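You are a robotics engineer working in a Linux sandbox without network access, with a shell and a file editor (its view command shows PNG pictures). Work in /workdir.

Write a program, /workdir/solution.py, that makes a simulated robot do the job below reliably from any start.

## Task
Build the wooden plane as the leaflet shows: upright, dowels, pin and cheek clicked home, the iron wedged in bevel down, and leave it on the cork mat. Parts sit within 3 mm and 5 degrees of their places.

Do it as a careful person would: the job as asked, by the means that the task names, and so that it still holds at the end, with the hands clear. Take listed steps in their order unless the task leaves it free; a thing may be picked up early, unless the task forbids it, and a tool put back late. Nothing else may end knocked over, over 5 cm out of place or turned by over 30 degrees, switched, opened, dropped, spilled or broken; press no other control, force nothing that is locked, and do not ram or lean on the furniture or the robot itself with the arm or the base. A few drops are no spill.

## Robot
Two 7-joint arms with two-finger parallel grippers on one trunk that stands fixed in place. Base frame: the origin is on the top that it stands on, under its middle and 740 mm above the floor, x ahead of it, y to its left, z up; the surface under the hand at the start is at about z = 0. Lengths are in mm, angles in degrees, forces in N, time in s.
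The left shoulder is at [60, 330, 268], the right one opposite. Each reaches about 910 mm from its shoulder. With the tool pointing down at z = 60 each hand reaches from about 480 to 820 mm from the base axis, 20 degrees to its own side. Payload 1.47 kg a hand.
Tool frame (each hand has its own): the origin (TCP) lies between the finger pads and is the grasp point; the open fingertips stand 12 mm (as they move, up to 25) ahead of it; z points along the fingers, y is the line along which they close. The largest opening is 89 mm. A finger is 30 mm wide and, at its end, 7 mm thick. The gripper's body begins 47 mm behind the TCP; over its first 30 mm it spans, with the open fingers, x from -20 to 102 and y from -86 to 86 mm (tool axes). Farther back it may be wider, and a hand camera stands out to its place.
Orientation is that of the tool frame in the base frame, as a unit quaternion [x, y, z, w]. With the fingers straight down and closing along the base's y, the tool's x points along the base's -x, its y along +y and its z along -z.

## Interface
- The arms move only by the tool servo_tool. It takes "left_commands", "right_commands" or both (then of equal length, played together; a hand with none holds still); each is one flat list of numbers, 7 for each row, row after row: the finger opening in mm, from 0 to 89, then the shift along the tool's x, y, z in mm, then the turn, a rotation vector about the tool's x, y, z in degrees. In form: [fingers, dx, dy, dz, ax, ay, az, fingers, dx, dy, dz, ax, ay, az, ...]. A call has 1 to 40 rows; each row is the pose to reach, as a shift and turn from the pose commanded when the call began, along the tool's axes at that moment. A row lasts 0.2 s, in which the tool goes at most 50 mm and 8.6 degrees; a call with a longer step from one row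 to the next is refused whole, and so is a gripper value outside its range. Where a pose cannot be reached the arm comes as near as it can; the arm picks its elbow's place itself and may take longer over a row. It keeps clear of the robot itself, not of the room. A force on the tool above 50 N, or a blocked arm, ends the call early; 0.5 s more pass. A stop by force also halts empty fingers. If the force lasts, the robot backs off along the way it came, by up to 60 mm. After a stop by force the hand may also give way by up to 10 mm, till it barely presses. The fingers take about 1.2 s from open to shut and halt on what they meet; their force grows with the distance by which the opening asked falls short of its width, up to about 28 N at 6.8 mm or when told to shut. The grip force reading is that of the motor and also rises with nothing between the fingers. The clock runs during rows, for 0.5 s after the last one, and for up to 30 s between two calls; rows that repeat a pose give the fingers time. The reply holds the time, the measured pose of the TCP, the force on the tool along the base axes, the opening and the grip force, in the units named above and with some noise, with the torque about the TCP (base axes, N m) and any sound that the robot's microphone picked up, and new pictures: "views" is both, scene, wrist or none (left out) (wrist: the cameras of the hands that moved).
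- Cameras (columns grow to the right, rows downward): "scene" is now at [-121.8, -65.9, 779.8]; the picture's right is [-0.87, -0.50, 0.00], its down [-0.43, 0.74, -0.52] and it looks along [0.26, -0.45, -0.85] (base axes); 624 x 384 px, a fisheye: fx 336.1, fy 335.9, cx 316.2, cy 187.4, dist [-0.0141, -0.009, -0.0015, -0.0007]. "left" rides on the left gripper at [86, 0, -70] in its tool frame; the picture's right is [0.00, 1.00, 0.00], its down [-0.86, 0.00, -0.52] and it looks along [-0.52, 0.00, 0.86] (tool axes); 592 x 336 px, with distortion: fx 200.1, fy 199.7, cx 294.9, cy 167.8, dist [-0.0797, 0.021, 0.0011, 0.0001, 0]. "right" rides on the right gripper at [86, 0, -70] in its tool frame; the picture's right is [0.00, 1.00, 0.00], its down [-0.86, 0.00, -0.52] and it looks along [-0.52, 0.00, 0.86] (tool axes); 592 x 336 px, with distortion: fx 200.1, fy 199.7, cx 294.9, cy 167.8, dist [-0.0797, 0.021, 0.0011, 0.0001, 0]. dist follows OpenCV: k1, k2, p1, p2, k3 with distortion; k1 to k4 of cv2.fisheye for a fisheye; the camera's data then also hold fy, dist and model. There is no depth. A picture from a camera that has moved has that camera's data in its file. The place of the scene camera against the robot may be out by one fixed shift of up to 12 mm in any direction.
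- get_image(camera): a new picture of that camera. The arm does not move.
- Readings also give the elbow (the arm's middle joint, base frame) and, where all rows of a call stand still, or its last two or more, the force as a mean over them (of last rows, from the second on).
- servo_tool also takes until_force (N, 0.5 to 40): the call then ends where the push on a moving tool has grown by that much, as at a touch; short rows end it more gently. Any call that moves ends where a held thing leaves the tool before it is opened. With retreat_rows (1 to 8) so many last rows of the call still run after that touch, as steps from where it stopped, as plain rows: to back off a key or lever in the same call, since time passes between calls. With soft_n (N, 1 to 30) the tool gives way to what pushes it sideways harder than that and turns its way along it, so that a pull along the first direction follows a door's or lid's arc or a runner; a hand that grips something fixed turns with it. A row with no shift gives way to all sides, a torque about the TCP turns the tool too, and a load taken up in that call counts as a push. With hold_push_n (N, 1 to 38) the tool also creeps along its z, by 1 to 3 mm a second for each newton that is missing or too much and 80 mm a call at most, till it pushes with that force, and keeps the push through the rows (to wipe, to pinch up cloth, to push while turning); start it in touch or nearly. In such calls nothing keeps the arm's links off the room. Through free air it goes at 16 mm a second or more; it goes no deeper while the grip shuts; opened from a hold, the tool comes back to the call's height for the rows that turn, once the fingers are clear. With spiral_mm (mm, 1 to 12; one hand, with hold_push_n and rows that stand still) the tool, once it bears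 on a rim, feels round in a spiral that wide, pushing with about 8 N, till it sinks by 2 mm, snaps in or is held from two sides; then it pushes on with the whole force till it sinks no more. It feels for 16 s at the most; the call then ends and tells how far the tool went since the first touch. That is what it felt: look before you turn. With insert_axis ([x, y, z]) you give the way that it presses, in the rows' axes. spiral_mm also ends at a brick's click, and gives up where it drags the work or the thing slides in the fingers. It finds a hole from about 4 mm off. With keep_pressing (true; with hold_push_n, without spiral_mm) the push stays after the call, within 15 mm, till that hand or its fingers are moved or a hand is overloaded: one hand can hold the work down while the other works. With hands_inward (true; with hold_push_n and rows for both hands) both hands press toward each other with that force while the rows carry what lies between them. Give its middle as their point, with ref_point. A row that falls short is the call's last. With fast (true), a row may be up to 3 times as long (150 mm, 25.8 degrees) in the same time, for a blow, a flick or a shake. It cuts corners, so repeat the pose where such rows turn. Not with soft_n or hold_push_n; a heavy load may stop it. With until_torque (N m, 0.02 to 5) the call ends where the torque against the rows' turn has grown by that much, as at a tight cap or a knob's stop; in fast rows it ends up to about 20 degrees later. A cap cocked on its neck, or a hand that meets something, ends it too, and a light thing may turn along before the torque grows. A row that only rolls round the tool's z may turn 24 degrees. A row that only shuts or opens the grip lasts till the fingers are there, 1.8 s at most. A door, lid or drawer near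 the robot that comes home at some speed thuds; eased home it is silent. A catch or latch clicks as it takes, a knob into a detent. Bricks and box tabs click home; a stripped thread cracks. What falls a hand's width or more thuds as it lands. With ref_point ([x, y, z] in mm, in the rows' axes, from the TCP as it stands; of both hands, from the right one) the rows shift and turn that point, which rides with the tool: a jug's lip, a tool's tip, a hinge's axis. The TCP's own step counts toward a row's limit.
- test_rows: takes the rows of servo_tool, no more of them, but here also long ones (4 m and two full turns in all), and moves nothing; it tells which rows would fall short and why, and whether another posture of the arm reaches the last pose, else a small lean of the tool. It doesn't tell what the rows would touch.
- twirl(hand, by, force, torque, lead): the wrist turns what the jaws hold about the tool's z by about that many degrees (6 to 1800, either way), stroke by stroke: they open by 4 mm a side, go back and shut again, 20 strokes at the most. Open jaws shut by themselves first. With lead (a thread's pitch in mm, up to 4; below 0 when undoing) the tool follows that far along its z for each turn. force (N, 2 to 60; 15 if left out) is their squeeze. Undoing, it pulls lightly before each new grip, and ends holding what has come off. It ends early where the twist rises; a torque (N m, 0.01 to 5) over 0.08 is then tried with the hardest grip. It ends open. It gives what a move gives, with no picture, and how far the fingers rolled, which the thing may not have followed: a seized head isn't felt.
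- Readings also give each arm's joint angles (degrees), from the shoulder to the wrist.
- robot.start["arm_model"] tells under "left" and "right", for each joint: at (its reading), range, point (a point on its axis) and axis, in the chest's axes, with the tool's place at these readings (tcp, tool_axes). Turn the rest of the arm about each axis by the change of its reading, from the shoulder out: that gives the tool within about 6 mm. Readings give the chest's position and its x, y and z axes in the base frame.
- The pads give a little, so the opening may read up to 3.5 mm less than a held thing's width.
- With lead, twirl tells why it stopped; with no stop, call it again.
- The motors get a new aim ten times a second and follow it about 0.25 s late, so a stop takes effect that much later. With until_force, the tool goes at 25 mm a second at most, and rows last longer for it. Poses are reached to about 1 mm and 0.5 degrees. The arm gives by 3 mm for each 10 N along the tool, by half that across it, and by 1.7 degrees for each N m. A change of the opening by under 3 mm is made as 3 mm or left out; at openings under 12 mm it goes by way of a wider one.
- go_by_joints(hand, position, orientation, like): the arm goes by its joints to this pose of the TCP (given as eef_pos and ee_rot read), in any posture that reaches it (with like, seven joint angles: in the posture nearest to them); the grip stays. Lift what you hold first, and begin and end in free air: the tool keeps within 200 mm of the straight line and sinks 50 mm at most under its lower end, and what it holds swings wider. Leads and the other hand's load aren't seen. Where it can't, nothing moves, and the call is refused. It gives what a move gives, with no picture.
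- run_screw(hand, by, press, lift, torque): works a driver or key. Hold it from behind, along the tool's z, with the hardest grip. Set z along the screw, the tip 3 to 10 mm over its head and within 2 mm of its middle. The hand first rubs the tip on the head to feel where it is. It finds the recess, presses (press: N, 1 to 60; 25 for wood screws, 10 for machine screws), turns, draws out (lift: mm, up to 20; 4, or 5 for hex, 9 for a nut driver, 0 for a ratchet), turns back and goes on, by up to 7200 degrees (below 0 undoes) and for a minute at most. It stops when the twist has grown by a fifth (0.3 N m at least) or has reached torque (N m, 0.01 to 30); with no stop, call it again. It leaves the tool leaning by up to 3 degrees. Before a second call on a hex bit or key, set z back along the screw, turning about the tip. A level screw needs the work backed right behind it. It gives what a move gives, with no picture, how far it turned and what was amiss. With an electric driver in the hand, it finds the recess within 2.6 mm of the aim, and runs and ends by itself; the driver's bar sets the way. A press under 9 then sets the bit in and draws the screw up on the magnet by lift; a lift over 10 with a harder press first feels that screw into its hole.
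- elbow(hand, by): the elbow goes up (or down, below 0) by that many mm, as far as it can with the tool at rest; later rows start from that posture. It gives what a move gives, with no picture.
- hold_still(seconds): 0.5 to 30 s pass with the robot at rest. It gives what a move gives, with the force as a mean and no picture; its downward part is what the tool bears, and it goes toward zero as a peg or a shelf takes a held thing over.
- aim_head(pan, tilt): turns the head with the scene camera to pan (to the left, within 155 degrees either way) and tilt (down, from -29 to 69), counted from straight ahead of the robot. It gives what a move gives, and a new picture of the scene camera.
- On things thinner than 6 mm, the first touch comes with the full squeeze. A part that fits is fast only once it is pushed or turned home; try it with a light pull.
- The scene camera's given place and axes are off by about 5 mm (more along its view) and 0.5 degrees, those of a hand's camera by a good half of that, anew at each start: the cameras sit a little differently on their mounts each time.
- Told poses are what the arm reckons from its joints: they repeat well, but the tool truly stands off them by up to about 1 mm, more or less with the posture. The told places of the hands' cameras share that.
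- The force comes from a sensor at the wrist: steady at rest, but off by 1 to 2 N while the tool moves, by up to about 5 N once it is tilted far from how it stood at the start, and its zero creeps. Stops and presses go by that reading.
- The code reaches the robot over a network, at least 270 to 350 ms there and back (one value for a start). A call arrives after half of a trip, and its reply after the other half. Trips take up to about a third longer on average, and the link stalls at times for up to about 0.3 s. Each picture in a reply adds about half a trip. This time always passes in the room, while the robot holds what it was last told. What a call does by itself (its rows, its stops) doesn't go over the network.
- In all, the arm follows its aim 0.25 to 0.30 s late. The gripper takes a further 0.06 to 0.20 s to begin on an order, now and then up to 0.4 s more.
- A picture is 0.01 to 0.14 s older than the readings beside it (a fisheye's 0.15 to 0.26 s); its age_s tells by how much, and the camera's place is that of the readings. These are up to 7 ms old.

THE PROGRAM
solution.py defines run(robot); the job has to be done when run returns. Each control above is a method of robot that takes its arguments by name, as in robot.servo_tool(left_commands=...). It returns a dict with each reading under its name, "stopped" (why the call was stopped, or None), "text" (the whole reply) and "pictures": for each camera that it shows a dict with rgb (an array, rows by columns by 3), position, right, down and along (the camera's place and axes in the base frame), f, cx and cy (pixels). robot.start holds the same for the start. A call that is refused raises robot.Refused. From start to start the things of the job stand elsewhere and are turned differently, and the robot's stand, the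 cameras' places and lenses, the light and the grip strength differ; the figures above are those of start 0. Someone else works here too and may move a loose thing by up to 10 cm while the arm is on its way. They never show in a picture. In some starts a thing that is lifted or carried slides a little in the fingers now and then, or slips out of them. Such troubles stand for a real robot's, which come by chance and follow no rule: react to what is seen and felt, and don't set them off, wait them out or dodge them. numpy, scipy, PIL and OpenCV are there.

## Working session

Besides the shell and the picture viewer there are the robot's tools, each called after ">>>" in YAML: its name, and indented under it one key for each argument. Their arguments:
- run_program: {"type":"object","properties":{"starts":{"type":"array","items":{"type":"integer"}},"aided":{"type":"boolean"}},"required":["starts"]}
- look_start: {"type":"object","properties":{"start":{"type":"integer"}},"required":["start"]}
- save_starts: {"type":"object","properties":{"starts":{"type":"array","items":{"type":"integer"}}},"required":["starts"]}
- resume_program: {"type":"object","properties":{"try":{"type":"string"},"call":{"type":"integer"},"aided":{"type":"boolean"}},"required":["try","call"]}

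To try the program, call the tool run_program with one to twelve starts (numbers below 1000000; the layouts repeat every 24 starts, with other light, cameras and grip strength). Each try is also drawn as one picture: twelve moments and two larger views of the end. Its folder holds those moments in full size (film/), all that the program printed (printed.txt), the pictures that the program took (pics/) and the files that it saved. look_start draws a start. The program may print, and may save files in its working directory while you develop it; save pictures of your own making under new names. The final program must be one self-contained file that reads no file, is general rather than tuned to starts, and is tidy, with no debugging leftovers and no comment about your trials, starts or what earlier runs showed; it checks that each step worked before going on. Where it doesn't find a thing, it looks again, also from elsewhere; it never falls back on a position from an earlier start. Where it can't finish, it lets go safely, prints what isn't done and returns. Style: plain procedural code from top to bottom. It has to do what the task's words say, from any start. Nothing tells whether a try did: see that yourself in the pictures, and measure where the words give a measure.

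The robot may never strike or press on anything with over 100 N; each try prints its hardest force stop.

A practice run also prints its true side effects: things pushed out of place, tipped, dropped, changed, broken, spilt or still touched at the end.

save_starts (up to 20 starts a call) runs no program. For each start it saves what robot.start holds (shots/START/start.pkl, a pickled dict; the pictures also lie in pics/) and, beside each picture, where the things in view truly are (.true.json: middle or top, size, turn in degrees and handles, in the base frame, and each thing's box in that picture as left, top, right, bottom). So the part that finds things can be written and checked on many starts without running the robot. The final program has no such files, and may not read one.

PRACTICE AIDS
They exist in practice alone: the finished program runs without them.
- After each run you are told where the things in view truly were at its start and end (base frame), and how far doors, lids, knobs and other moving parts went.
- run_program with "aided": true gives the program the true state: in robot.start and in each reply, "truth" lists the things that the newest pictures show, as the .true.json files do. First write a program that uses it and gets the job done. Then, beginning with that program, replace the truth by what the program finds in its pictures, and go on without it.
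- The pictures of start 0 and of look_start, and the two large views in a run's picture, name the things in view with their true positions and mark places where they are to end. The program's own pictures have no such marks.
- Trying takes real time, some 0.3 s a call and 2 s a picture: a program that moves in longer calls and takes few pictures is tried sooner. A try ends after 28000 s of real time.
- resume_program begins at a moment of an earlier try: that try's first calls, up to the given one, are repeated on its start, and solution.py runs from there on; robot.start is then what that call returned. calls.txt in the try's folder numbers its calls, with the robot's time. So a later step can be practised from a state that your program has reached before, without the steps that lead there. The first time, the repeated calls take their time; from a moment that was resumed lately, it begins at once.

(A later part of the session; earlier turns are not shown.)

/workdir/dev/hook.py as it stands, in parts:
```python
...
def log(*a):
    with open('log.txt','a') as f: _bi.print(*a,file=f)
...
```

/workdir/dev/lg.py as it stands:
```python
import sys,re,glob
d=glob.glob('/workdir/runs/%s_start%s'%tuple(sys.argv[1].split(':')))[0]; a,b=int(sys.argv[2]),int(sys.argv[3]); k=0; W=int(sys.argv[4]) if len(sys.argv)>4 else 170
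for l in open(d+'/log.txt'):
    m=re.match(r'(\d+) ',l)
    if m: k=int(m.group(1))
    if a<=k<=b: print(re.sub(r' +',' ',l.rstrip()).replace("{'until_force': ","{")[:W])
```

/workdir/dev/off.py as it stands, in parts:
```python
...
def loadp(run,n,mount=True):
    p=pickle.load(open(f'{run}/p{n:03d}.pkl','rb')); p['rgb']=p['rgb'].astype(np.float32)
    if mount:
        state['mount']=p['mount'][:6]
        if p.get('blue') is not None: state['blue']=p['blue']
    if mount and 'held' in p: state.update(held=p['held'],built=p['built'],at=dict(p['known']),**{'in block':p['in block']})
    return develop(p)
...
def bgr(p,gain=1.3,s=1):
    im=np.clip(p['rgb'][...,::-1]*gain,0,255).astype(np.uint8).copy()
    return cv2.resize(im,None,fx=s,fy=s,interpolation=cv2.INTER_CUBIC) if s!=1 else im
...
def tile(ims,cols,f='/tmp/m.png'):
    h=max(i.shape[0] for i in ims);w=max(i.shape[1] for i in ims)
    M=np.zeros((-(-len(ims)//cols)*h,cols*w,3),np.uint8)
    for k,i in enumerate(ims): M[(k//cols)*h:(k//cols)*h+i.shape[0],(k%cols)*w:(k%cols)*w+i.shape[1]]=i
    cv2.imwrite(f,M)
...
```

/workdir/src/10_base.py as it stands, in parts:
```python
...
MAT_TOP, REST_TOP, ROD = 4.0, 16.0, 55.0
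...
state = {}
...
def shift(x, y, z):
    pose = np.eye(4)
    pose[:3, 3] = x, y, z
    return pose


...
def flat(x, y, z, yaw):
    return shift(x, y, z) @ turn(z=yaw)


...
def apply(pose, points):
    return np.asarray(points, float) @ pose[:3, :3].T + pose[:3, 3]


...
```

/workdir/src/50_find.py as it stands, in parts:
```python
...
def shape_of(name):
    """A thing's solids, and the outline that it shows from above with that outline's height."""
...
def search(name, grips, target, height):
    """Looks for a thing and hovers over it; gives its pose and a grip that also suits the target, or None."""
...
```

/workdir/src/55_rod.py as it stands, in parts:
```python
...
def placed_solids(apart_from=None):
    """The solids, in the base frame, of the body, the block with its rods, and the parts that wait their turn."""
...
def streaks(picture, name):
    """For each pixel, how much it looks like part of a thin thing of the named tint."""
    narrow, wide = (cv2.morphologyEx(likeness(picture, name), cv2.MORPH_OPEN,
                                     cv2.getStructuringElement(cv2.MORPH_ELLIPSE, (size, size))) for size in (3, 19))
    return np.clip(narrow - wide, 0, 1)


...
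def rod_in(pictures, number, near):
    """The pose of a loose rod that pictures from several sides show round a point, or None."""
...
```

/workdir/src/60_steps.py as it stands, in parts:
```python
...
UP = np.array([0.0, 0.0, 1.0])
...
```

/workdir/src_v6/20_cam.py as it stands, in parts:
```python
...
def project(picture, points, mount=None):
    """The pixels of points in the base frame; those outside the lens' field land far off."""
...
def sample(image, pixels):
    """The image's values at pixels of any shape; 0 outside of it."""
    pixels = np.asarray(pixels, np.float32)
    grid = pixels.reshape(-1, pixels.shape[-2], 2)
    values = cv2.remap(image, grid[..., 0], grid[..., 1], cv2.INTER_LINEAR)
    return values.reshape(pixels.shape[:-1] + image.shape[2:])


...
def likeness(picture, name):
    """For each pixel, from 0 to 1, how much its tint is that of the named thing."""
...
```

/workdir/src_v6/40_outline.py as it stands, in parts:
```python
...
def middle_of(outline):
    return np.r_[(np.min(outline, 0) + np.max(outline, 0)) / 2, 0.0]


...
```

>>> run_program:
  starts: [6,7,8,9,10,11,12,13]
  aided: true

```text
start 6: the program ran to its end; ended at 908 s after 416 calls; force stops 0; side effects: wp pin is still touched; picture: runs/052_start6/film.png
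truly, at the start (base frame, mm): cork mat top [165.0, -330.0, 4.0], turned -90.0 degrees; cherry plane cheek middle [208.0, -334.0, 9.0], turned -92.0 degrees; heel block middle [161.0, -96.0, 20.0], turned -88.0 degrees; toe block middle [14.0, -115.0, 20.0], turned -85.0 degrees; thick plane iron middle [263.0, -583.0, 18.0], turned -99.0 degrees; plane wedge middle [194.0, -572.0, 21.0], turned -99.0 degrees; walnut plane cheek middle [33.0, -604.0, 5.0], turned -91.0 degrees; wooden plane leaflet middle [438.0, -376.0, 133.0], turned -96.0 degrees; dowel block middle [246.0, -102.0, 12.0], turned -77.0 degrees; raised panel middle [225.0, 108.0, 9.0], turned -90.0 degrees; ribbed rest middle [229.0, -578.0, 8.0], turned -99.0 degrees; raised panel middle [225.0, 200.0, 9.0], turned -90.0 degrees
truly, at the end (base frame, mm): cork mat top [165.0, -330.0, 4.0], turned -90.0 degrees; cherry plane cheek middle [266.0, -331.0, 9.0], turned -90.0 degrees; heel block middle [161.0, -96.0, 20.0], turned -88.0 degrees; toe block middle [14.0, -115.0, 20.0], turned -85.0 degrees; thick plane iron middle [263.0, -583.0, 18.0], turned -99.0 degrees; plane wedge middle [194.0, -572.0, 21.0], turned -99.0 degrees; plane dowel middle [264.0, -259.0, 35.0], turned -35.0 degrees; plane dowel middle [256.0, -305.0, 35.0], turned -90.0 degrees; plane dowel middle [254.0, -385.0, 35.0], turned -90.0 degrees; brass cross pin middle [285.0, -337.0, 47.0], turned 15.0 degrees; walnut plane cheek middle [33.0, -604.0, 5.0], turned -91.0 degrees; wooden plane leaflet middle [438.0, -376.0, 133.0], turned -96.0 degrees; dowel block middle [248.0, -102.0, 12.0], turned -78.0 degrees; ribbed rest middle [229.0, -578.0, 8.0], turned -99.0 degrees; panelled door leaflet middle [479.0,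 420.0, 133.0], turned -90.0 degrees; raised panel middle [225.0, 200.0, 9.0], turned -90.0 degrees

start 7: the program ran to its end; ended at 2038 s after 904 calls; force stops 0; side effects: none; picture: runs/052_start7/film.png
truly, at the start (base frame, mm): cork mat top [165.0, -330.0, 4.0], turned -90.0 degrees; cherry plane cheek middle [224.0, -335.0, 9.0], turned -79.0 degrees; heel block middle [175.0, -120.0, 20.0], turned -105.0 degrees; toe block middle [63.0, -88.0, 20.0], turned -94.0 degrees; thick plane iron middle [277.0, -597.0, 18.0], turned -109.0 degrees; plane wedge middle [211.0, -575.0, 21.0], turned -109.0 degrees; plane dowel middle [271.0, -43.0, 36.0], turned -92.0 degrees; plane dowel middle [270.0, -77.0, 36.0], turned -92.0 degrees; plane dowel middle [268.0, -145.0, 36.0], turned -92.0 degrees; plane dowel middle [267.0, -179.0, 36.0], turned -92.0 degrees; brass cross pin middle [269.0, -111.0, 36.0], turned -92.0 degrees; walnut plane cheek middle [54.0, -595.0, 5.0], turned -99.0 degrees; dowel block middle [269.0, -111.0, 12.0], turned -92.0 degrees; wooden plane leaflet middle [451.0, -280.0, 133.0], turned -83.0 degrees; ribbed rest middle [244.0, -586.0, 8.0], turned -109.0 degrees; raised panel middle [225.0, 108.0, 9.0], turned -90.0 degrees
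truly, at the end (base frame, mm): cork mat top [165.0, -330.0, 4.0], turned -90.0 degrees; cherry plane cheek middle [277.0, -332.0, 30.0], turned -91.0 degrees; heel block middle [253.0, -294.0, 30.0], turned -91.0 degrees; toe block middle [252.0, -393.0, 30.0], turned -91.0 degrees; thick plane iron middle [277.0, -600.0, 18.0], turned 71.0 degrees; plane wedge middle [211.0, -575.0, 21.0], turned -109.0 degrees; plane dowel middle [252.0, -259.0, 28.0], turned 89.0 degrees; plane dowel middle [252.0, -305.0, 20.0], turned -91.0 degrees; plane dowel middle [250.0, -385.0, 18.0], turned -91.0 degrees; plane dowel middle [250.0, -407.0, 34.0], turned 89.0 degrees; brass cross pin middle [251.0, -338.0, 39.0], turned -91.0 degrees; walnut plane cheek middle [228.0, -331.0, 30.0], turned -91.0 degrees; ribbed rest middle [244.0, -586.0, 8.0], turned -109.0 degrees; wooden plane leaflet middle [451.0, -280.0, 133.0], turned -83.0 degrees; panelled door leaflet middle [479.0, 420.0, 133.0], turned -90.0 degrees; raised panel middle [225.0, 200.0, 9.0], turned -90.0 degrees

start 8: the program ran to its end; ended at 1967 s after 903 calls; force stops 0; side effects: none; picture: runs/052_start8/film.png
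truly, at the start (base frame, mm): cork mat top [165.0, -330.0, 4.0], turned -90.0 degrees; cherry plane cheek middle [193.0, -333.0, 9.0], turned -82.0 degrees; heel block middle [184.0, -85.0, 20.0], turned -95.0 degrees; toe block middle [108.0, -130.0, 20.0], turned -85.0 degrees; thick plane iron middle [286.0, -522.0, 18.0], turned -90.0 degrees; plane wedge middle [216.0, -522.0, 21.0], turned -90.0 degrees; plane dowel middle [283.0, -51.0, 36.0], turned -97.0 degrees; plane dowel middle [279.0, -85.0, 36.0], turned -97.0 degrees; plane dowel middle [271.0, -152.0, 36.0], turned -97.0 degrees; plane dowel middle [267.0, -186.0, 36.0], turned -97.0 degrees; brass cross pin middle [275.0, -118.0, 36.0], turned -97.0 degrees; walnut plane cheek middle [98.0, -580.0, 5.0], turned -83.0 degrees; wooden plane leaflet middle [496.0, -277.0, 133.0], turned -86.0 degrees; dowel block middle [275.0, -118.0, 12.0], turned -97.0 degrees; ribbed rest middle [251.0, -522.0, 8.0], turned -90.0 degrees; raised panel middle [225.0, 108.0, 9.0], turned -90.0 degrees
truly, at the end (base frame, mm): cork mat top [165.0, -330.0, 4.0], turned -90.0 degrees; cherry plane cheek middle [264.0, -329.0, 30.0], turned -84.0 degrees; heel block middle [235.0, -294.0, 30.0], turned -84.0 degrees; toe block middle [246.0, -393.0, 30.0], turned -84.0 degrees; thick plane iron middle [317.0, -344.0, 4.0], turned -85.0 degrees; plane wedge middle [216.0, -522.0, 21.0], turned -90.0 degrees; brass cross pin middle [239.0, -339.0, 39.0], turned -83.0 degrees; walnut plane cheek middle [215.0, -335.0, 30.0], turned -84.0 degrees; wooden plane leaflet middle [518.0, -274.0, 133.0], turned -91.0 degrees; dowel block middle [281.0, -110.0, 12.0], turned -95.0 degrees; ribbed rest middle [251.0,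 -522.0, 8.0], turned -90.0 degrees; panelled door leaflet middle [479.0, 420.0, 133.0], turned -90.0 degrees; raised panel middle [225.0, 200.0, 9.0], turned -90.0 degrees; raised panel middle [225.0, 108.0, 9.0], turned -90.0 degrees

start 9: the program ran to its end; ended at 1280 s after 570 calls; force stops 0; side effects: wp rest is still touched; picture: runs/052_start9/film.png
truly, at the start (base frame, mm): cork mat top [165.0, -330.0, 4.0], turned -90.0 degrees; cherry plane cheek middle [168.0, -338.0, 9.0], turned -98.0 degrees; heel block middle [171.0, -124.0, 20.0], turned -88.0 degrees; toe block middle [45.0, -143.0, 20.0], turned -98.0 degrees; thick plane iron middle [234.0, -553.0, 18.0], turned -94.0 degrees; plane wedge middle [164.0, -548.0, 21.0], turned -94.0 degrees; plane dowel middle [303.0, -40.0, 36.0], turned -105.0 degrees; plane dowel middle [294.0, -73.0, 36.0], turned -105.0 degrees; plane dowel middle [277.0, -139.0, 36.0], turned -105.0 degrees; plane dowel middle [268.0, -172.0, 36.0], turned -105.0 degrees; brass cross pin middle [285.0, -106.0, 36.0], turned -105.0 degrees; walnut plane cheek middle [24.0, -581.0, 5.0], turned -75.0 degrees; dowel block middle [285.0, -106.0, 12.0], turned -105.0 degrees; ribbed rest middle [199.0, -550.0, 8.0], turned -94.0 degrees; wooden plane leaflet middle [464.0, -370.0, 133.0], turned -96.0 degrees; raised panel middle [225.0, 108.0, 9.0], turned -90.0 degrees
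truly, at the end (base frame, mm): cherry plane cheek middle [270.0, -329.0, 9.0], turned -90.0 degrees; heel block middle [270.0, -291.0, 33.0], turned -90.0 degrees; toe block middle [269.0, -390.0, 33.0], turned -90.0 degrees; thick plane iron middle [234.0, -553.0, 18.0], turned -94.0 degrees; plane wedge middle [164.0, -548.0, 21.0], turned -94.0 degrees; plane dowel middle [258.0, -383.0, 35.0], turned 13.0 degrees; plane dowel middle [274.0, -405.0, 35.0], turned 90.0 degrees; walnut plane cheek middle [91.0, -577.0, 5.0], turned -78.0 degrees; ribbed rest middle [199.0, -551.0, 8.0], turned -94.0 degrees; panelled door leaflet middle [479.0, 420.0, 133.0], turned -90.0 degrees; raised panel middle [225.0, 200.0, 9.0], turned -90.0 degrees; wooden plane leaflet middle [464.0, -370.0, 133.0], turned -96.0 degrees; raised panel middle [225.0, 108.0, 9.0], turned -90.0 degrees

start 10: the program ran to its end; ended at 2364 s after 1054 calls; force stops 0; side effects: none; picture: runs/052_start10/film.png
truly, at the start (base frame, mm): cork mat top [165.0, -330.0, 4.0], turned -90.0 degrees; cherry plane cheek middle [182.0, -325.0, 9.0], turned -104.0 degrees; heel block middle [180.0, -80.0, 20.0], turned -77.0 degrees; toe block middle [28.0, -119.0, 20.0], turned -86.0 degrees; thick plane iron middle [331.0, -570.0, 18.0], turned -104.0 degrees; plane wedge middle [263.0, -554.0, 21.0], turned -104.0 degrees; plane dowel middle [282.0, -40.0, 36.0], turned -88.0 degrees; plane dowel middle [283.0, -74.0, 36.0], turned -88.0 degrees; plane dowel middle [286.0, -142.0, 36.0], turned -88.0 degrees; plane dowel middle [287.0, -176.0, 36.0], turned -88.0 degrees; brass cross pin middle [285.0, -108.0, 36.0], turned -88.0 degrees; walnut plane cheek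 middle [8.0, -569.0, 5.0], turned -78.0 degrees; wooden plane leaflet middle [465.0, -246.0, 133.0], turned -98.0 degrees; ribbed rest middle [297.0, -562.0, 8.0], turned -104.0 degrees; dowel block middle [285.0, -108.0, 12.0], turned -88.0 degrees; raised panel middle [225.0, 108.0, 9.0], turned -90.0 degrees
truly, at the end (base frame, mm): cork mat top [165.0, -330.0, 4.0], turned -90.0 degrees; cherry plane cheek middle [265.0, -336.0, 9.0], turned -89.0 degrees; heel block middle [264.0, -298.0, 33.0], turned -89.0 degrees; toe block middle [266.0, -398.0, 33.0], turned -89.0 degrees; thick plane iron middle [331.0, -570.0, 18.0], turned -104.0 degrees; plane wedge middle [263.0, -554.0, 21.0], turned -104.0 degrees; plane dowel middle [262.0, -264.0, 35.0], turned -89.0 degrees; plane dowel middle [255.0, -310.0, 35.0], turned -89.0 degrees; plane dowel middle [254.0, -390.0, 35.0], turned 166.0 degrees; plane dowel middle [270.0, -412.0, 35.0], turned -89.0 degrees; brass cross pin middle [274.0, -343.0, 35.0], turned -45.0 degrees; walnut plane cheek middle [173.0, -117.0, 5.0], turned -32.0 degrees; dowel block middle [290.0, -107.0, 12.0], turned -89.0 degrees; turned door knob middle [65.0, 86.0, 32.0], turned -90.0 degrees; raised panel middle [225.0, 108.0, 9.0], turned -90.0 degrees; door peg middle [46.0, 126.0, 24.0], turned -90.0 degrees

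start 11: the program ran to its end; ended at 1801 s after 769 calls; force stops 0; side effects: none; picture: runs/052_start11/film.png
truly, at the start (base frame, mm): cork mat top [165.0, -330.0, 4.0], turned -90.0 degrees; cherry plane cheek middle [186.0, -331.0, 9.0], turned -88.0 degrees; heel block middle [166.0, -93.0, 20.0], turned -108.0 degrees; toe block middle [74.0, -80.0, 20.0], turned -77.0 degrees; thick plane iron middle [261.0, -550.0, 18.0], turned -87.0 degrees; plane wedge middle [191.0, -554.0, 21.0], turned -87.0 degrees; plane dowel middle [305.0, -45.0, 36.0], turned -94.0 degrees; plane dowel middle [303.0, -79.0, 36.0], turned -94.0 degrees; plane dowel middle [298.0, -147.0, 36.0], turned -94.0 degrees; plane dowel middle [296.0, -181.0, 36.0], turned -94.0 degrees; brass cross pin middle [301.0, -113.0, 36.0], turned -94.0 degrees; walnut plane cheek middle [57.0, -589.0, 5.0], turned -71.0 degrees; dowel block middle [301.0, -113.0, 12.0], turned -94.0 degrees; ribbed rest middle [226.0, -552.0, 8.0], turned -87.0 degrees; wooden plane leaflet middle [475.0, -302.0, 133.0], turned -98.0 degrees; raised panel middle [225.0, 108.0, 9.0], turned -90.0 degrees
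truly, at the end (base frame, mm): cork mat top [165.0, -330.0, 4.0], turned -90.0 degrees; cherry plane cheek middle [275.0, -336.0, 30.0], turned -90.0 degrees; heel block middle [250.0, -298.0, 30.0], turned -90.0 degrees; toe block middle [251.0, -397.0, 30.0], turned -90.0 degrees; thick plane iron middle [250.0, -316.0, 47.0], turned -90.0 degrees; plane wedge middle [250.0, -323.0, 50.0], turned -90.0 degrees; brass cross pin middle [249.0, -343.0, 39.0], turned -90.0 degrees; walnut plane cheek middle [226.0, -336.0, 30.0], turned -90.0 degrees; wooden plane leaflet middle [475.0, -302.0, 133.0], turned -98.0 degrees; dowel block middle [304.0, -108.0, 12.0], turned -96.0 degrees; ribbed rest middle [226.0, -551.0, 8.0], turned -87.0 degrees; panelled door leaflet middle [479.0, 420.0, 133.0], turned -90.0 degrees; raised panel middle [225.0, 200.0, 9.0], turned -90.0 degrees; raised panel middle [225.0, 108.0, 9.0], turned -90.0 degrees

start 12: the program ran to its end; ended at 1647 s after 746 calls; force stops 0; side effects: wp rest is still touched; picture: runs/052_start12/film.png
truly, at the start (base frame, mm): cork mat top [165.0, -330.0, 4.0], turned -90.0 degrees; cherry plane cheek middle [200.0, -341.0, 9.0], turned -84.0 degrees; heel block middle [159.0, -123.0, 20.0], turned -84.0 degrees; toe block middle [1.0, -148.0, 20.0], turned -110.0 degrees; thick plane iron middle [225.0, -541.0, 18.0], turned -73.0 degrees; plane wedge middle [159.0, -562.0, 21.0], turned -73.0 degrees; plane dowel middle [241.0, -38.0, 36.0], turned -93.0 degrees; plane dowel middle [239.0, -72.0, 36.0], turned -93.0 degrees; plane dowel middle [236.0, -140.0, 36.0], turned -93.0 degrees; plane dowel middle [234.0, -174.0, 36.0], turned -93.0 degrees; brass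 cross pin middle [237.0, -106.0, 36.0], turned -93.0 degrees; walnut plane cheek middle [21.0, -584.0, 5.0], turned -76.0 degrees; wooden plane leaflet middle [461.0, -220.0, 133.0], turned -77.0 degrees; ribbed rest middle [192.0, -551.0, 8.0], turned -73.0 degrees; dowel block middle [237.0, -106.0, 12.0], turned -93.0 degrees; raised panel middle [225.0, 108.0, 9.0], turned -90.0 degrees
truly, at the end (base frame, mm): cork mat top [165.0, -330.0, 4.0], turned -90.0 degrees; cherry plane cheek middle [277.0, -333.0, 30.0], turned -90.0 degrees; heel block middle [253.0, -295.0, 30.0], turned -90.0 degrees; toe block middle [253.0, -395.0, 30.0], turned -90.0 degrees; thick plane iron middle [254.0, -315.0, 45.0], turned -90.0 degrees; plane wedge middle [294.0, -571.0, 8.0], turned -110.0 degrees; walnut plane cheek middle [228.0, -333.0, 30.0], turned -90.0 degrees; ribbed rest middle [192.0, -551.0, 8.0], turned -73.0 degrees; wooden plane leaflet middle [461.0, -220.0, 133.0], turned -77.0 degrees; panelled door leaflet middle [479.0, 420.0, 133.0], turned -90.0 degrees; raised panel middle [225.0, 200.0, 9.0], turned -90.0 degrees; raised panel middle [225.0, 108.0, 9.0], turned -90.0 degrees

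start 13: the program ran to its end; ended at 2115 s after 799 calls; force stops 0; side effects: none; picture: runs/052_start13/film.png
truly, at the start (base frame, mm): cork mat top [165.0, -330.0, 4.0], turned -90.0 degrees; cherry plane cheek middle [201.0, -338.0, 9.0], turned -90.0 degrees; heel block middle [191.0, -128.0, 20.0], turned -91.0 degrees; toe block middle [88.0, -105.0, 20.0], turned -75.0 degrees; thick plane iron middle [277.0, -573.0, 18.0], turned -111.0 degrees; plane wedge middle [212.0, -548.0, 21.0], turned -111.0 degrees; plane dowel middle [266.0, -57.0, 36.0], turned -84.0 degrees; plane dowel middle [273.0, -125.0, 36.0], turned -84.0 degrees; plane dowel middle [276.0, -158.0, 36.0], turned -84.0 degrees; brass cross pin middle [270.0, -91.0, 36.0], turned -84.0 degrees; walnut plane cheek middle [4.0, -565.0, 5.0], turned -102.0 degrees; wooden plane leaflet middle [475.0, -253.0, 133.0], turned -90.0 degrees; dowel block middle [270.0, -91.0, 12.0], turned -84.0 degrees; ribbed rest middle [245.0, -561.0, 8.0], turned -111.0 degrees; raised panel middle [225.0, 108.0, 9.0], turned -90.0 degrees
truly, at the end (base frame, mm): cork mat top [165.0, -330.0, 4.0], turned -90.0 degrees; cherry plane cheek middle [258.0, -334.0, 9.0], turned -90.0 degrees; heel block middle [191.0, -128.0, 20.0], turned -91.0 degrees; toe block middle [88.0, -105.0, 20.0], turned -75.0 degrees; thick plane iron middle [277.0, -573.0, 18.0], turned -111.0 degrees; plane wedge middle [212.0, -548.0, 21.0], turned -111.0 degrees; plane dowel middle [274.0, -63.0, 52.0], turned -87.0 degrees; plane dowel middle [246.0, -388.0, 35.0], turned 75.0 degrees; plane dowel middle [261.0, -410.0, 35.0], turned -90.0 degrees; walnut plane cheek middle [4.0, -565.0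, 5.0], turned -102.0 degrees; ribbed rest middle [245.0, -561.0, 8.0], turned -111.0 degrees; panelled door leaflet middle [479.0, 420.0, 133.0], turned -90.0 degrees; raised panel middle [225.0, 200.0, 9.0], turned -90.0 degrees; raised panel middle [225.0, 108.0, 9.0], turned -90.0 degrees
```

```bash
cd /workdir; cat > dev/ev.py <<'E'
import sys,re,glob
for d in sorted(glob.glob('/workdir/runs/%s_start*'%sys.argv[1]),key=lambda d:int(d.split('start')[-1])):
    if len(sys.argv)>2 and d.split('start')[-1] not in sys.argv[2:]: continue
    out=[];k=0;step=None;cur=[]
    for l in open(d+'/log.txt'):
        m=re.match(r'(\d+) ',l)
        if m: k=int(m.group(1))
        if l.startswith('==== STEP'):
            if cur: out.append(' %s: '%step+' '.join(cur))
            step=l.split()[2]; cur=[]
        if 'INJECTED' in l: cur.append('INJ')
        if 'DROPPED' in l: cur.append('SLIP')
        if 'SETBACK' in l and 'slipped out' not in l: cur.append('[%d %s]'%(k,l[13:48].strip()))
        if re.match(r'\d+ feel<set_down',l): cur.append('set')
        if re.search(r'Error|above 50|blocked',l): cur.append('!!'+l[:60].strip())
        if '==== DONE' in l: cur.append('DONE')
        if 'gave up' in l and 'Setback:' in l: cur.append('GAVE UP')
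    out.append(' %s: '%step+' '.join(cur)); print(d.split('/')[-1]); print('\n'.join(out))
E
python dev/ev.py 052
```

```text
052_start6
 1: [31 the fingers met something on their]
 5: INJ set set
 6: INJ [278 the rod's end did not meet the chee] [310 the rod's end did not meet the chee] [346 the rod's end did not meet the chee] [377 the rod's end did not meet the chee] [414 the rod's end did not meet the chee] GAVE UP
052_start7
 3: INJ set
 5: INJ
 6: INJ set
 7: INJ set set
 8: INJ set
 13: INJ [646 the fingers did not close on the pa] set [728 the iron was not found within reach] [789 the iron was not found within reach] [839 the iron was not found within reach] [900 the iron was not found within reach] GAVE UP
052_start8
 1: [31 the fingers met something on their]
 3: INJ [138 there is no room to set the fallen] set set
 5: INJ set
 6: INJ set
 7: INJ SLIP set set
 8: INJ !!594 travel<hover_over<set_down  t1312 [193.6, -106.9, 107.0] set [634 the part has slid in the fingers]
 13: INJ [796 the fingers met something on their] [826 the fingers met something on their] SLIP [877 the fingers met something on their] [901 the fingers met something on their] GAVE UP
052_start9
 3: INJ set
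 5: INJ
 6: INJ set
 8: INJ set
 9: INJ [501 the fingers did not close on the pa] [518 the fingers did not close on the pa] [535 the fingers did not close on the pa] [552 the fingers did not close on the pa] [568 the fingers met something on their] GAVE UP
052_start10
 3: INJ [101 the fingers met something on their] [121 the fingers met something on their] set set
 6: INJ set set
 7: SLIP [403 the fingers did not close on the pa] set
 8: INJ set
 9: INJ set [733 the walnut was not found within rea] [812 the walnut was not found within rea] [892 the walnut was not found within rea] [971 the walnut was not found within rea] [1050 the walnut was not found within rea] GAVE UP
052_start11
 3: INJ set set
 6: INJ set
 7: INJ
 8: INJ set set set
 9: INJ set
 13: INJ set
 14: DONE
052_start12
 1: [31 the fingers met something on their]
 5: INJ set
 6: INJ set [284 the hand was kept from a pose] set
 8: INJ
 14: INJ [622 the fingers met something on their] [652 the fingers met something on their] [683 the fingers met something on their] [714 the fingers met something on their] [744 the fingers met something on their] GAVE UP
052_start13
 3: INJ [152 the rod's end did not meet the chee] [229 the rod's end did not meet the chee] [309 the rod's end did not meet the chee] set set
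 5: INJ [548 the rod that left the fingers was n] [607 the rod that left the fingers was n] [671 the rod that left the fingers was n] [733 the fingers did not close on the pa] [796 the rod that left the fingers was n] GAVE UP
```

```bash
cd /workdir; g(){ python dev/lg.py $1 $2 $3 ${4:-170} | grep -v -E "look [0-9]+ views|travel<views|^ costs|test right"; }; g 052:6 255 279 | tail -26; echo ======; g 052:13 138 153 | tail -20
```

```text
257 travel<hover_over<search t532 [274.9, -337.8, 137.3] F [0.4, 0.3, 0.5] w 88.7 q 73 -78 -52 164 -58 100 -30
 look 46 search<locate
 spot body [ 239.6 -330.39 4. ] -89.82 share 0.87
 hole misses [-0.31 -0.52]
 found body [ 239.29 -330.91 4. ] -89.82 ERR [-0.71 0.17] 0.2
 rod [ 269.14 -134.36 57.3 ] [0.03 0.01 1. ] 0.95
267 travel<hover_over<reach_rod t558 [268.9, -134.5, 136.3] F [0.6, 0.2, 0.2] w 88.7 q 112 -70 -57 162 -68 82 -80
269 move<grasp<grasp t560 [269.0, -134.4, 116.5] F [0.5, 0.5, 0.1] w 26.1 q 112 -69 -62 164 -72 79 -78
270 feel<grasp<grasp {8} t565 [269.2, -134.5, 60.9] F [0.3, 0.1, 0.2] w 26.1 q 114 -64 -75 166 -85 72 -74
271 set_fingers<grasp<grasp t567 [269.3, -134.5, 60.9] F [0.5, 0.0, 0.1] w 9.9 q 114 -64 -75 166 -85 72 -74
272 move<fit_rod t569 [268.6, -134.6, 139.2] F [0.3, 0.4, -0.2] w 9.9 q 111 -69 -57 162 -67 82 -80
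274 travel<hover_over<search t576 [274.4, -337.8, 136.9] F [0.5, 0.5, -0.3] w 9.6 q 70 -74 -51 165 -56 96 -31
 look 50 search<locate
 spot body [ 239.71 -330.52 4. ] -89.81 share 0.88
 hole misses [-0.45 -0.47]
 found body [ 239.26 -330.98 4. ] -89.81 ERR [-0.74 0.11] 0.2
277 move<fit_rod t579 [284.1, -338.3, 84.1] F [0.1, 0.6, -0.2] w 9.6 q 71 -70 -64 168 -68 88 -29
278 feel<fit_rod {3} t583 [284.5, -338.1, 57.9] F [0.6, 0.5, -0.2] w 9.6 q 71 -67 -71 169 -74 84 -27
==== SETBACK the rod's end did not meet the cheek
 look 51 run<<module>
 ALL cherry plane cheek [266.0, -331.0, 9.0] yaw -90 tilt 0 z [4.0, 13.0] | plane dowel [264.0, -259.0, 35.0] yaw -35 tilt 180 z [7.0, 62.0] | plane dowel [256.0, -305.0,
== dump set06_1 after call 279
======
 rod [288.86 -58.38 17.41] [ 0.17 -0.97 -0.2 ] 0.62
141 travel<hover_over<reach_rod t335 [279.9, -142.5, 135.3] F [0.2, -0.2, 0.0] w 88.9 q 113 -63 -71 146 -45 80 -101
143 move<grasp<grasp t338 [279.8, -143.2, 115.5] F [0.3, -0.5, 0.4] w 23.8 q 113 -63 -74 147 -48 77 -101
144 feel<grasp<grasp {8} t343 [279.5, -142.9, 60.6] F [0.4, -0.7, 0.0] w 23.8 q 117 -62 -85 149 -56 70 -100
145 set_fingers<grasp<grasp t345 [279.5, -142.9, 60.6] F [0.4, -0.5, 0.1] w 7.9 q 117 -62 -85 149 -56 70 -100
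146 move<fit_rod t347 [279.9, -143.0, 138.5] F [0.5, -0.6, -0.1] w 7.9 q 113 -63 -71 146 -44 81 -102
148 travel<hover_over<search t354 [246.3, -386.6, 136.5] F [0.0, -0.5, 0.1] w 7.9 q 29 -86 -60 166 -46 88 -71
 look 46 search<locate
 spot body [ 232.34 -333.03 4. ] -90.15 share 0.86
 hole misses [ 0.02 -0.78 0.08 -0.63 0.08 -0.53 -0.05 -0.44]
 found body [ 232.39 -333.61 4. ] -90.15 ERR [-0.61 -0.68] -0.1
151 move<fit_rod t357 [256.4, -387.1, 83.4] F [0.2, -0.3, 0.2] w 7.9 q 29 -82 -74 169 -59 80 -72
152 feel<fit_rod {3} t361 [256.5, -387.2, 57.6] F [0.4, -0.6, 0.2] w 7.9 q 29 -79 -81 170 -65 76 -72
==== SETBACK the rod's end did not meet the cheek
 look 47 run<<module>
 ALL cherry plane cheek [259.0, -333.0, 9.0] yaw -90 tilt 0 z [4.0, 13.0] | plane dowel [256.0, -388.0, 49.0] yaw -172 tilt 0 z [22.0, 77.0] | plane dowel [263.0, -409.0,
== dump set03_1 after call 153
```

```bash
cd /workdir; python dev/lg.py 052:13 480 549 200 | grep -E "look|rod \[|INJ|ALL" | head -30 | tr '\n' ';' | cut -c1-1500
```

```text
 INJECTED DROP [282. -90.8 140.6]; look 141 run<<module>; ALL heel block [191.0, -128.0, 20.0] yaw -91 tilt 0 z [0.0, 40.0] | plane dowel [274.0, -63.0, 52.0] yaw -87 tilt 0 z [24.0, 79.0] | brass cross pin [267.0, -89.0, 36.0] yaw -85 tilt 0 z [8.0, 63.0] ; look 142 search<locate; look 143 reach_rod<fit_rod; look 144 search<locate; look 145 views_round<seek; look 146 views_round<seek; look 147 views_round<seek; rod [287.18 -64.35 11.9 ] [0.04 0.99 0.15] 0.52; look 148 views_round<seek; look 149 views_round<seek; look 150 views_round<seek; rod [ 133.65 -335.71 19.9 ] [0.76 0.18 0.62] 0.46; look 151 views_round<seek; look 152 views_round<seek; look 153 views_round<seek; rod [ 252.91 -138.57 28.14] [-0.37 0.85 -0.37] 0.63; look 154 views_round<seek; look 155 views_round<seek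; look 156 views_round<seek; rod [ 185.02 -361.8 60.26] [ 0.74 -0.01 0.67] 0.49; look 157 views_round<seek; look 158 views_round<seek; look 159 views_round<seek; rod [290.07 -84.48 17.11] [ 0. 1. -0.03] 0.56; look 160 views_round<seek; look 161 views_round<seek; look 162 views_round<seek; rod [ 142.93 -348.27 24.69] [ 0.62 -0.36 0.7 ] 0.40;
```

```bash
cd /workdir; cat > /tmp/a.py <<'E'
exec(open('/workdir/dev/off.py').read())
ims=[];ms=[]
for n in (145,146,147):
    p=loadp('runs/052_start13',n); u,v=project(p,np.array([274,-63,45.])).astype(int); u=np.clip(u,90,500); v=np.clip(v,80,256)
    c=lambda im: cv2.resize(im[v-80:v+80,u-90:u+90],None,fx=2.5,fy=2.5,interpolation=cv2.INTER_CUBIC)
    ims.append(c(bgr(p,1.0))); ms.append(c(np.dstack([streaks(p,'dowel'),likeness(p,'dowel'),likeness(p,'dowel')])*255).clip(0,255).astype(np.uint8))
    pts=project(p,np.array([[274,-63,z] for z in range(30,78,6)],float)); print(sample(p['tint'],pts).T, np.median(sample(p['tint'],project(p,np.array([[284,y,24] for y in range(-150,-30,6)],float))),0))
tile(ims+ms,3)
E
python /tmp/a.py
```

```text
[[0.31 0.3  0.3  0.29 0.28 0.28 0.28 0.27]
 [0.47 0.45 0.44 0.43 0.41 0.41 0.39 0.39]] [0.3  0.45]
[[0.28 0.27 0.27 0.27 0.26 0.25 0.27 0.27]
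 [0.4  0.39 0.37 0.36 0.37 0.37 0.38 0.38]] [0.3  0.46]
[[0.27 0.26 0.25 0.24 0.25 0.24 0.25 0.25]
 [0.37 0.36 0.35 0.34 0.32 0.33 0.33 0.34]] [0.3  0.45]
```

View /tmp/m.png

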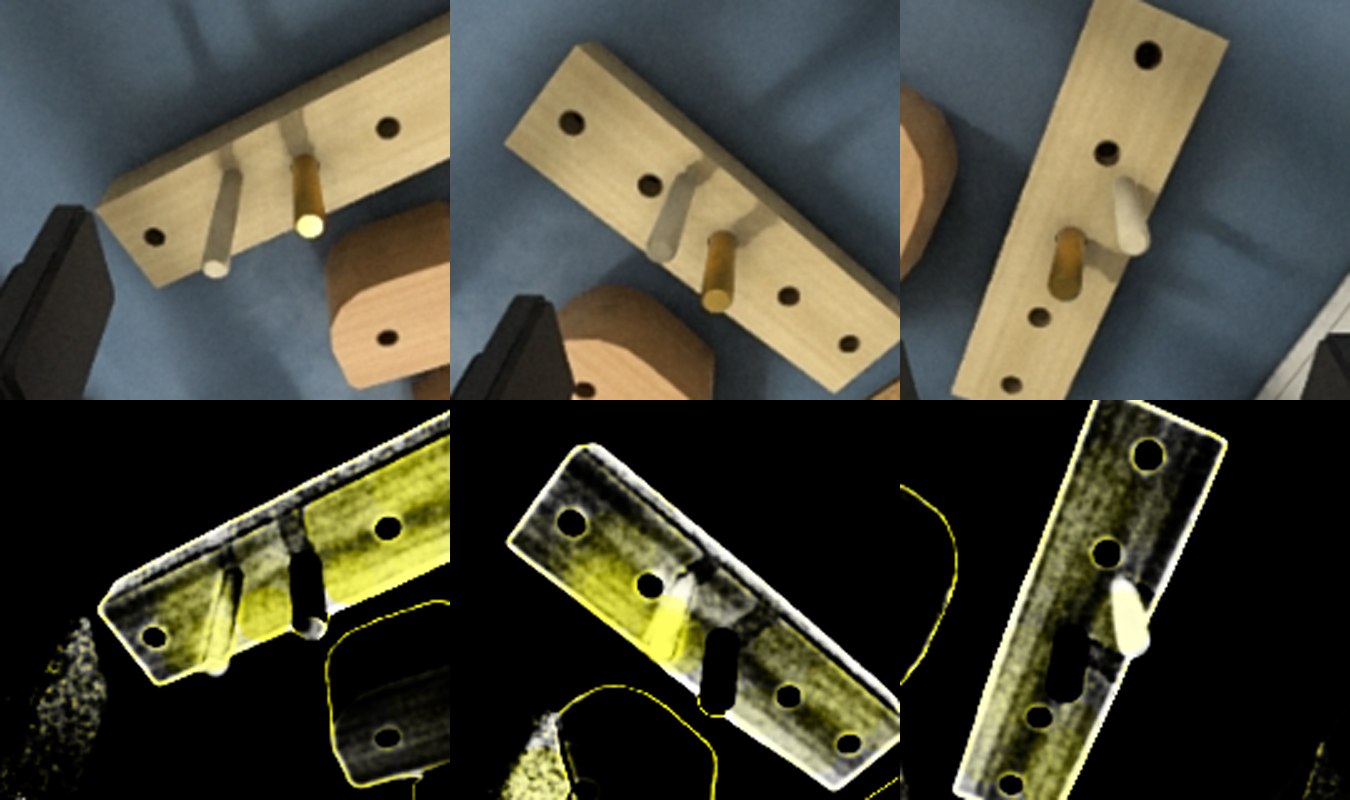

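```bash
cd /workdir; cat > dev/rods.py <<'E'
exec(open('/workdir/dev/off.py').read())
import re,time,os
def log(*a): global last; last=a
if os.path.exists('/tmp/patch.py'): exec(open('/tmp/patch.py').read())
_ps=placed_solids
def places_of(name):
    t=TR.get({'heel':'heel block','toe':'toe block','walnut':'walnut plane cheek','iron':'thick plane iron','wedge':'plane wedge'}[name])
    return [] if t is None else [flat(*t['centre'][:2],t['foot_top_z'][0],t['yaw'])@shift(*-middle_of(shape_of(name)[1]))]
cases=[]
for d in sorted(glob.glob('runs/04[3-7]_*')+glob.glob('runs/05[1-9]_*')):
    if not os.path.exists(d+'/log.txt'): continue
    ns=[];step=0;seen=0
    for l in open(d+'/log.txt'):
        if l.startswith('==== STEP'): step=int(l.split()[2]); seen=0
        m=re.match(r'   look (\d+) (\S+)',l)
        if m and 'views_round' in m.group(2): ns=(ns+[int(m.group(1))])[-3:]
        elif m: ns=[]
        if l.startswith('      rod') and 2<=step<=6:
            seen+=1
            if len(ns)>=2 and seen<=9: cases.append((d,step-2,ns))
            ns=[]
def one(c):
    global TR,last
    d,number,ns=c
    try: pics=[loadp(d,n) for n in ns]
    except Exception: return None
    if not pics[0].get('truth'): return None
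    state['in block'].discard(number); near=pics[0]['tool'][:3,3]
    TR={t['name']:t for p in pics for t in p['truth'] if 'centre' in t}
    known=[c.mean(0) for n,c in placed_solids() if n in('dowel','pin')]
    T=[t for p in pics for t in p['truth'] if t['name']==('brass cross pin' if number==4 else 'plane dowel') and all(np.linalg.norm(k-t['centre'])>6 for k in known) and np.abs(np.array(t['centre'])-near)[:2].max()<130]
    last=('',); rod=rod_in(pics,number,near); e=None
    if T and rod is not None: e=apply(rod,[0,0,ROD/2])-T[-1]['centre']
    kind='ok' if e is not None and np.linalg.norm(e[:2])<6 else 'WRONG' if rod is not None else 'MISS' if T else 'none'
    return kind,'%s %d %s %s true %s err %s'%(d[5:],number,ns,last[-1],(T[-1]['centre'],T[-1]['tilt']) if T else None,e if e is None else e.round(1)),e
if __name__=='__main__':
    import multiprocessing as mp,collections
    with mp.Pool(2) as P: R=[r for r in P.map(one,cases) if r]
    print(collections.Counter(r[0] for r in R))
    for r in R:
        if r[0] in('WRONG','MISS'): print(*r[:2])
    print('ok scores',sorted(r[1].split(' true')[0].split()[-1] for r in R if r[0]=='ok')[:12]); print('none scores',sorted(r[1].split(' true')[0].split()[-1] for r in R if r[0]=='none')[-12:])
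    print(np.percentile(np.abs([r[2] for r in R if r[0]=='ok']),[50,90,100],axis=0))
E
rm -f /tmp/patch.py; time OMP_NUM_THREADS=1 python dev/rods.py
```

```text
Counter({'ok': 56, 'MISS': 18, 'none': 11, 'WRONG': 2})
MISS 043_start26 0 [18, 19, 20] 0.62 true ([272.0, -161.0, 36.0], 0) err None
MISS 043_start26 0 [24, 25, 26] 0.64 true ([272.0, -161.0, 36.0], 0) err None
WRONG 043_start26 0 [30, 31, 32] 0.75 true ([272.0, -161.0, 36.0], 0) err [ 36.1 107.1 -18.1]
MISS 043_start26 0 [36, 37, 38] 0.59 true ([272.0, -161.0, 36.0], 0) err None
MISS 043_start26 0 [43, 44, 45] 0.51 true ([270.0, -157.0, 36.0], 0) err None
MISS 052_start13 1 [22, 23, 24] 0.39 true ([281.0, -142.0, 52.0], 0) err None
MISS 052_start13 1 [28, 29, 30] 0.53 true ([281.0, -142.0, 52.0], 0) err None
MISS 052_start13 1 [34, 35, 36] 0.60 true ([281.0, -142.0, 52.0], 0) err None
WRONG 052_start13 1 [40, 41, 42] 0.82 true None err None
MISS 052_start13 1 [43, 44, 45] 0.60 true ([281.0, -142.0, 52.0], 0) err None
MISS 052_start13 1 [49, 50, 51] 0.55 true ([281.0, -143.0, 52.0], 0) err None
MISS 052_start13 3 [145, 146, 147] 0.50 true ([274.0, -63.0, 52.0], 0) err None
MISS 052_start13 3 [151, 152, 153] 0.53 true ([274.0, -63.0, 52.0], 0) err None
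MISS 052_start13 3 [157, 158, 159] 0.57 true ([274.0, -63.0, 52.0], 0) err None
MISS 052_start13 3 [171, 172, 173] 0.66 true ([274.0, -63.0, 52.0], 0) err None
MISS 052_start7 3 [38, 39, 40] 0.65 true ([259.0, -260.0, 36.0], 0) err None
MISS 052_start7 3 [41, 42, 43] 0.67 true ([259.0, -260.0, 36.0], 0) err None
MISS 052_start7 3 [47, 48, 49] 0.57 true ([259.0, -260.0, 36.0], 0) err None
MISS 052_start7 4 [63, 64, 65] 0.69 true ([280.0, -283.0, 41.0], 180) err None
MISS 052_start9 4 [51, 52, 53] 0.66 true ([281.0, -283.0, 41.0], 180) err None
ok scores ['0.73', '0.74', '0.75', '0.76', '0.80', '0.81', '0.81', '0.82', '0.87', '0.89', '0.89', '0.89']
none scores ['0.36', '0.37', '0.39', '0.43', '0.43', '0.43', '0.45', '0.47', '0.48', '0.48', '0.54']
[[ 0.48  0.4   1.81]
 [ 1.29  1.21  8.03]
 [ 3.    4.4  10.36]]
real	0m23.392s
user	0m42.323s
sys	0m1.991s
```

```bash
cd /workdir; ls; wc -l src/*; cat dev/build.sh dev/final.sh
```

```text
dev
lay.py
pics
runs
shots
solution.py
src
src_old
src_v2
src_v3
src_v4_pre
src_v5
src_v6
start0
  364 src/10_base.py
   97 src/20_cam.py
   93 src/30_holes.py
  104 src/40_outline.py
  219 src/50_find.py
  116 src/55_rod.py
   71 src/57_loose.py
  511 src/60_steps.py
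   39 src/90_run.py
 1614 total
#!/bin/bash
# build.sh [state.pkl] [extra.py]
cd /workdir
cat src/[0-9]*.py dev/hook.py > solution.py
if [ -n "$1" ] && [ "$1" != "-" ]; then python -c "import zlib,base64;print('BLOB='+repr(base64.b64encode(zlib.compress(open('$1','rb').read())).decode()))" >> solution.py; fi
if [ -n "$2" ]; then cat $2 >> solution.py; fi
python -c "import ast;ast.parse(open('/workdir/solution.py').read())"
#!/bin/bash
cd /workdir
cat src/[0-9]*.py | grep -v -E '^\s*(log\(|look\(\); watch\(\)|watch(_all)?\(\))' > solution.py
python -c "import ast;ast.parse(open('/workdir/solution.py').read())"
grep -n -E 'log\(|watch|truth' solution.py | grep -v np.log
wc -l solution.py
```

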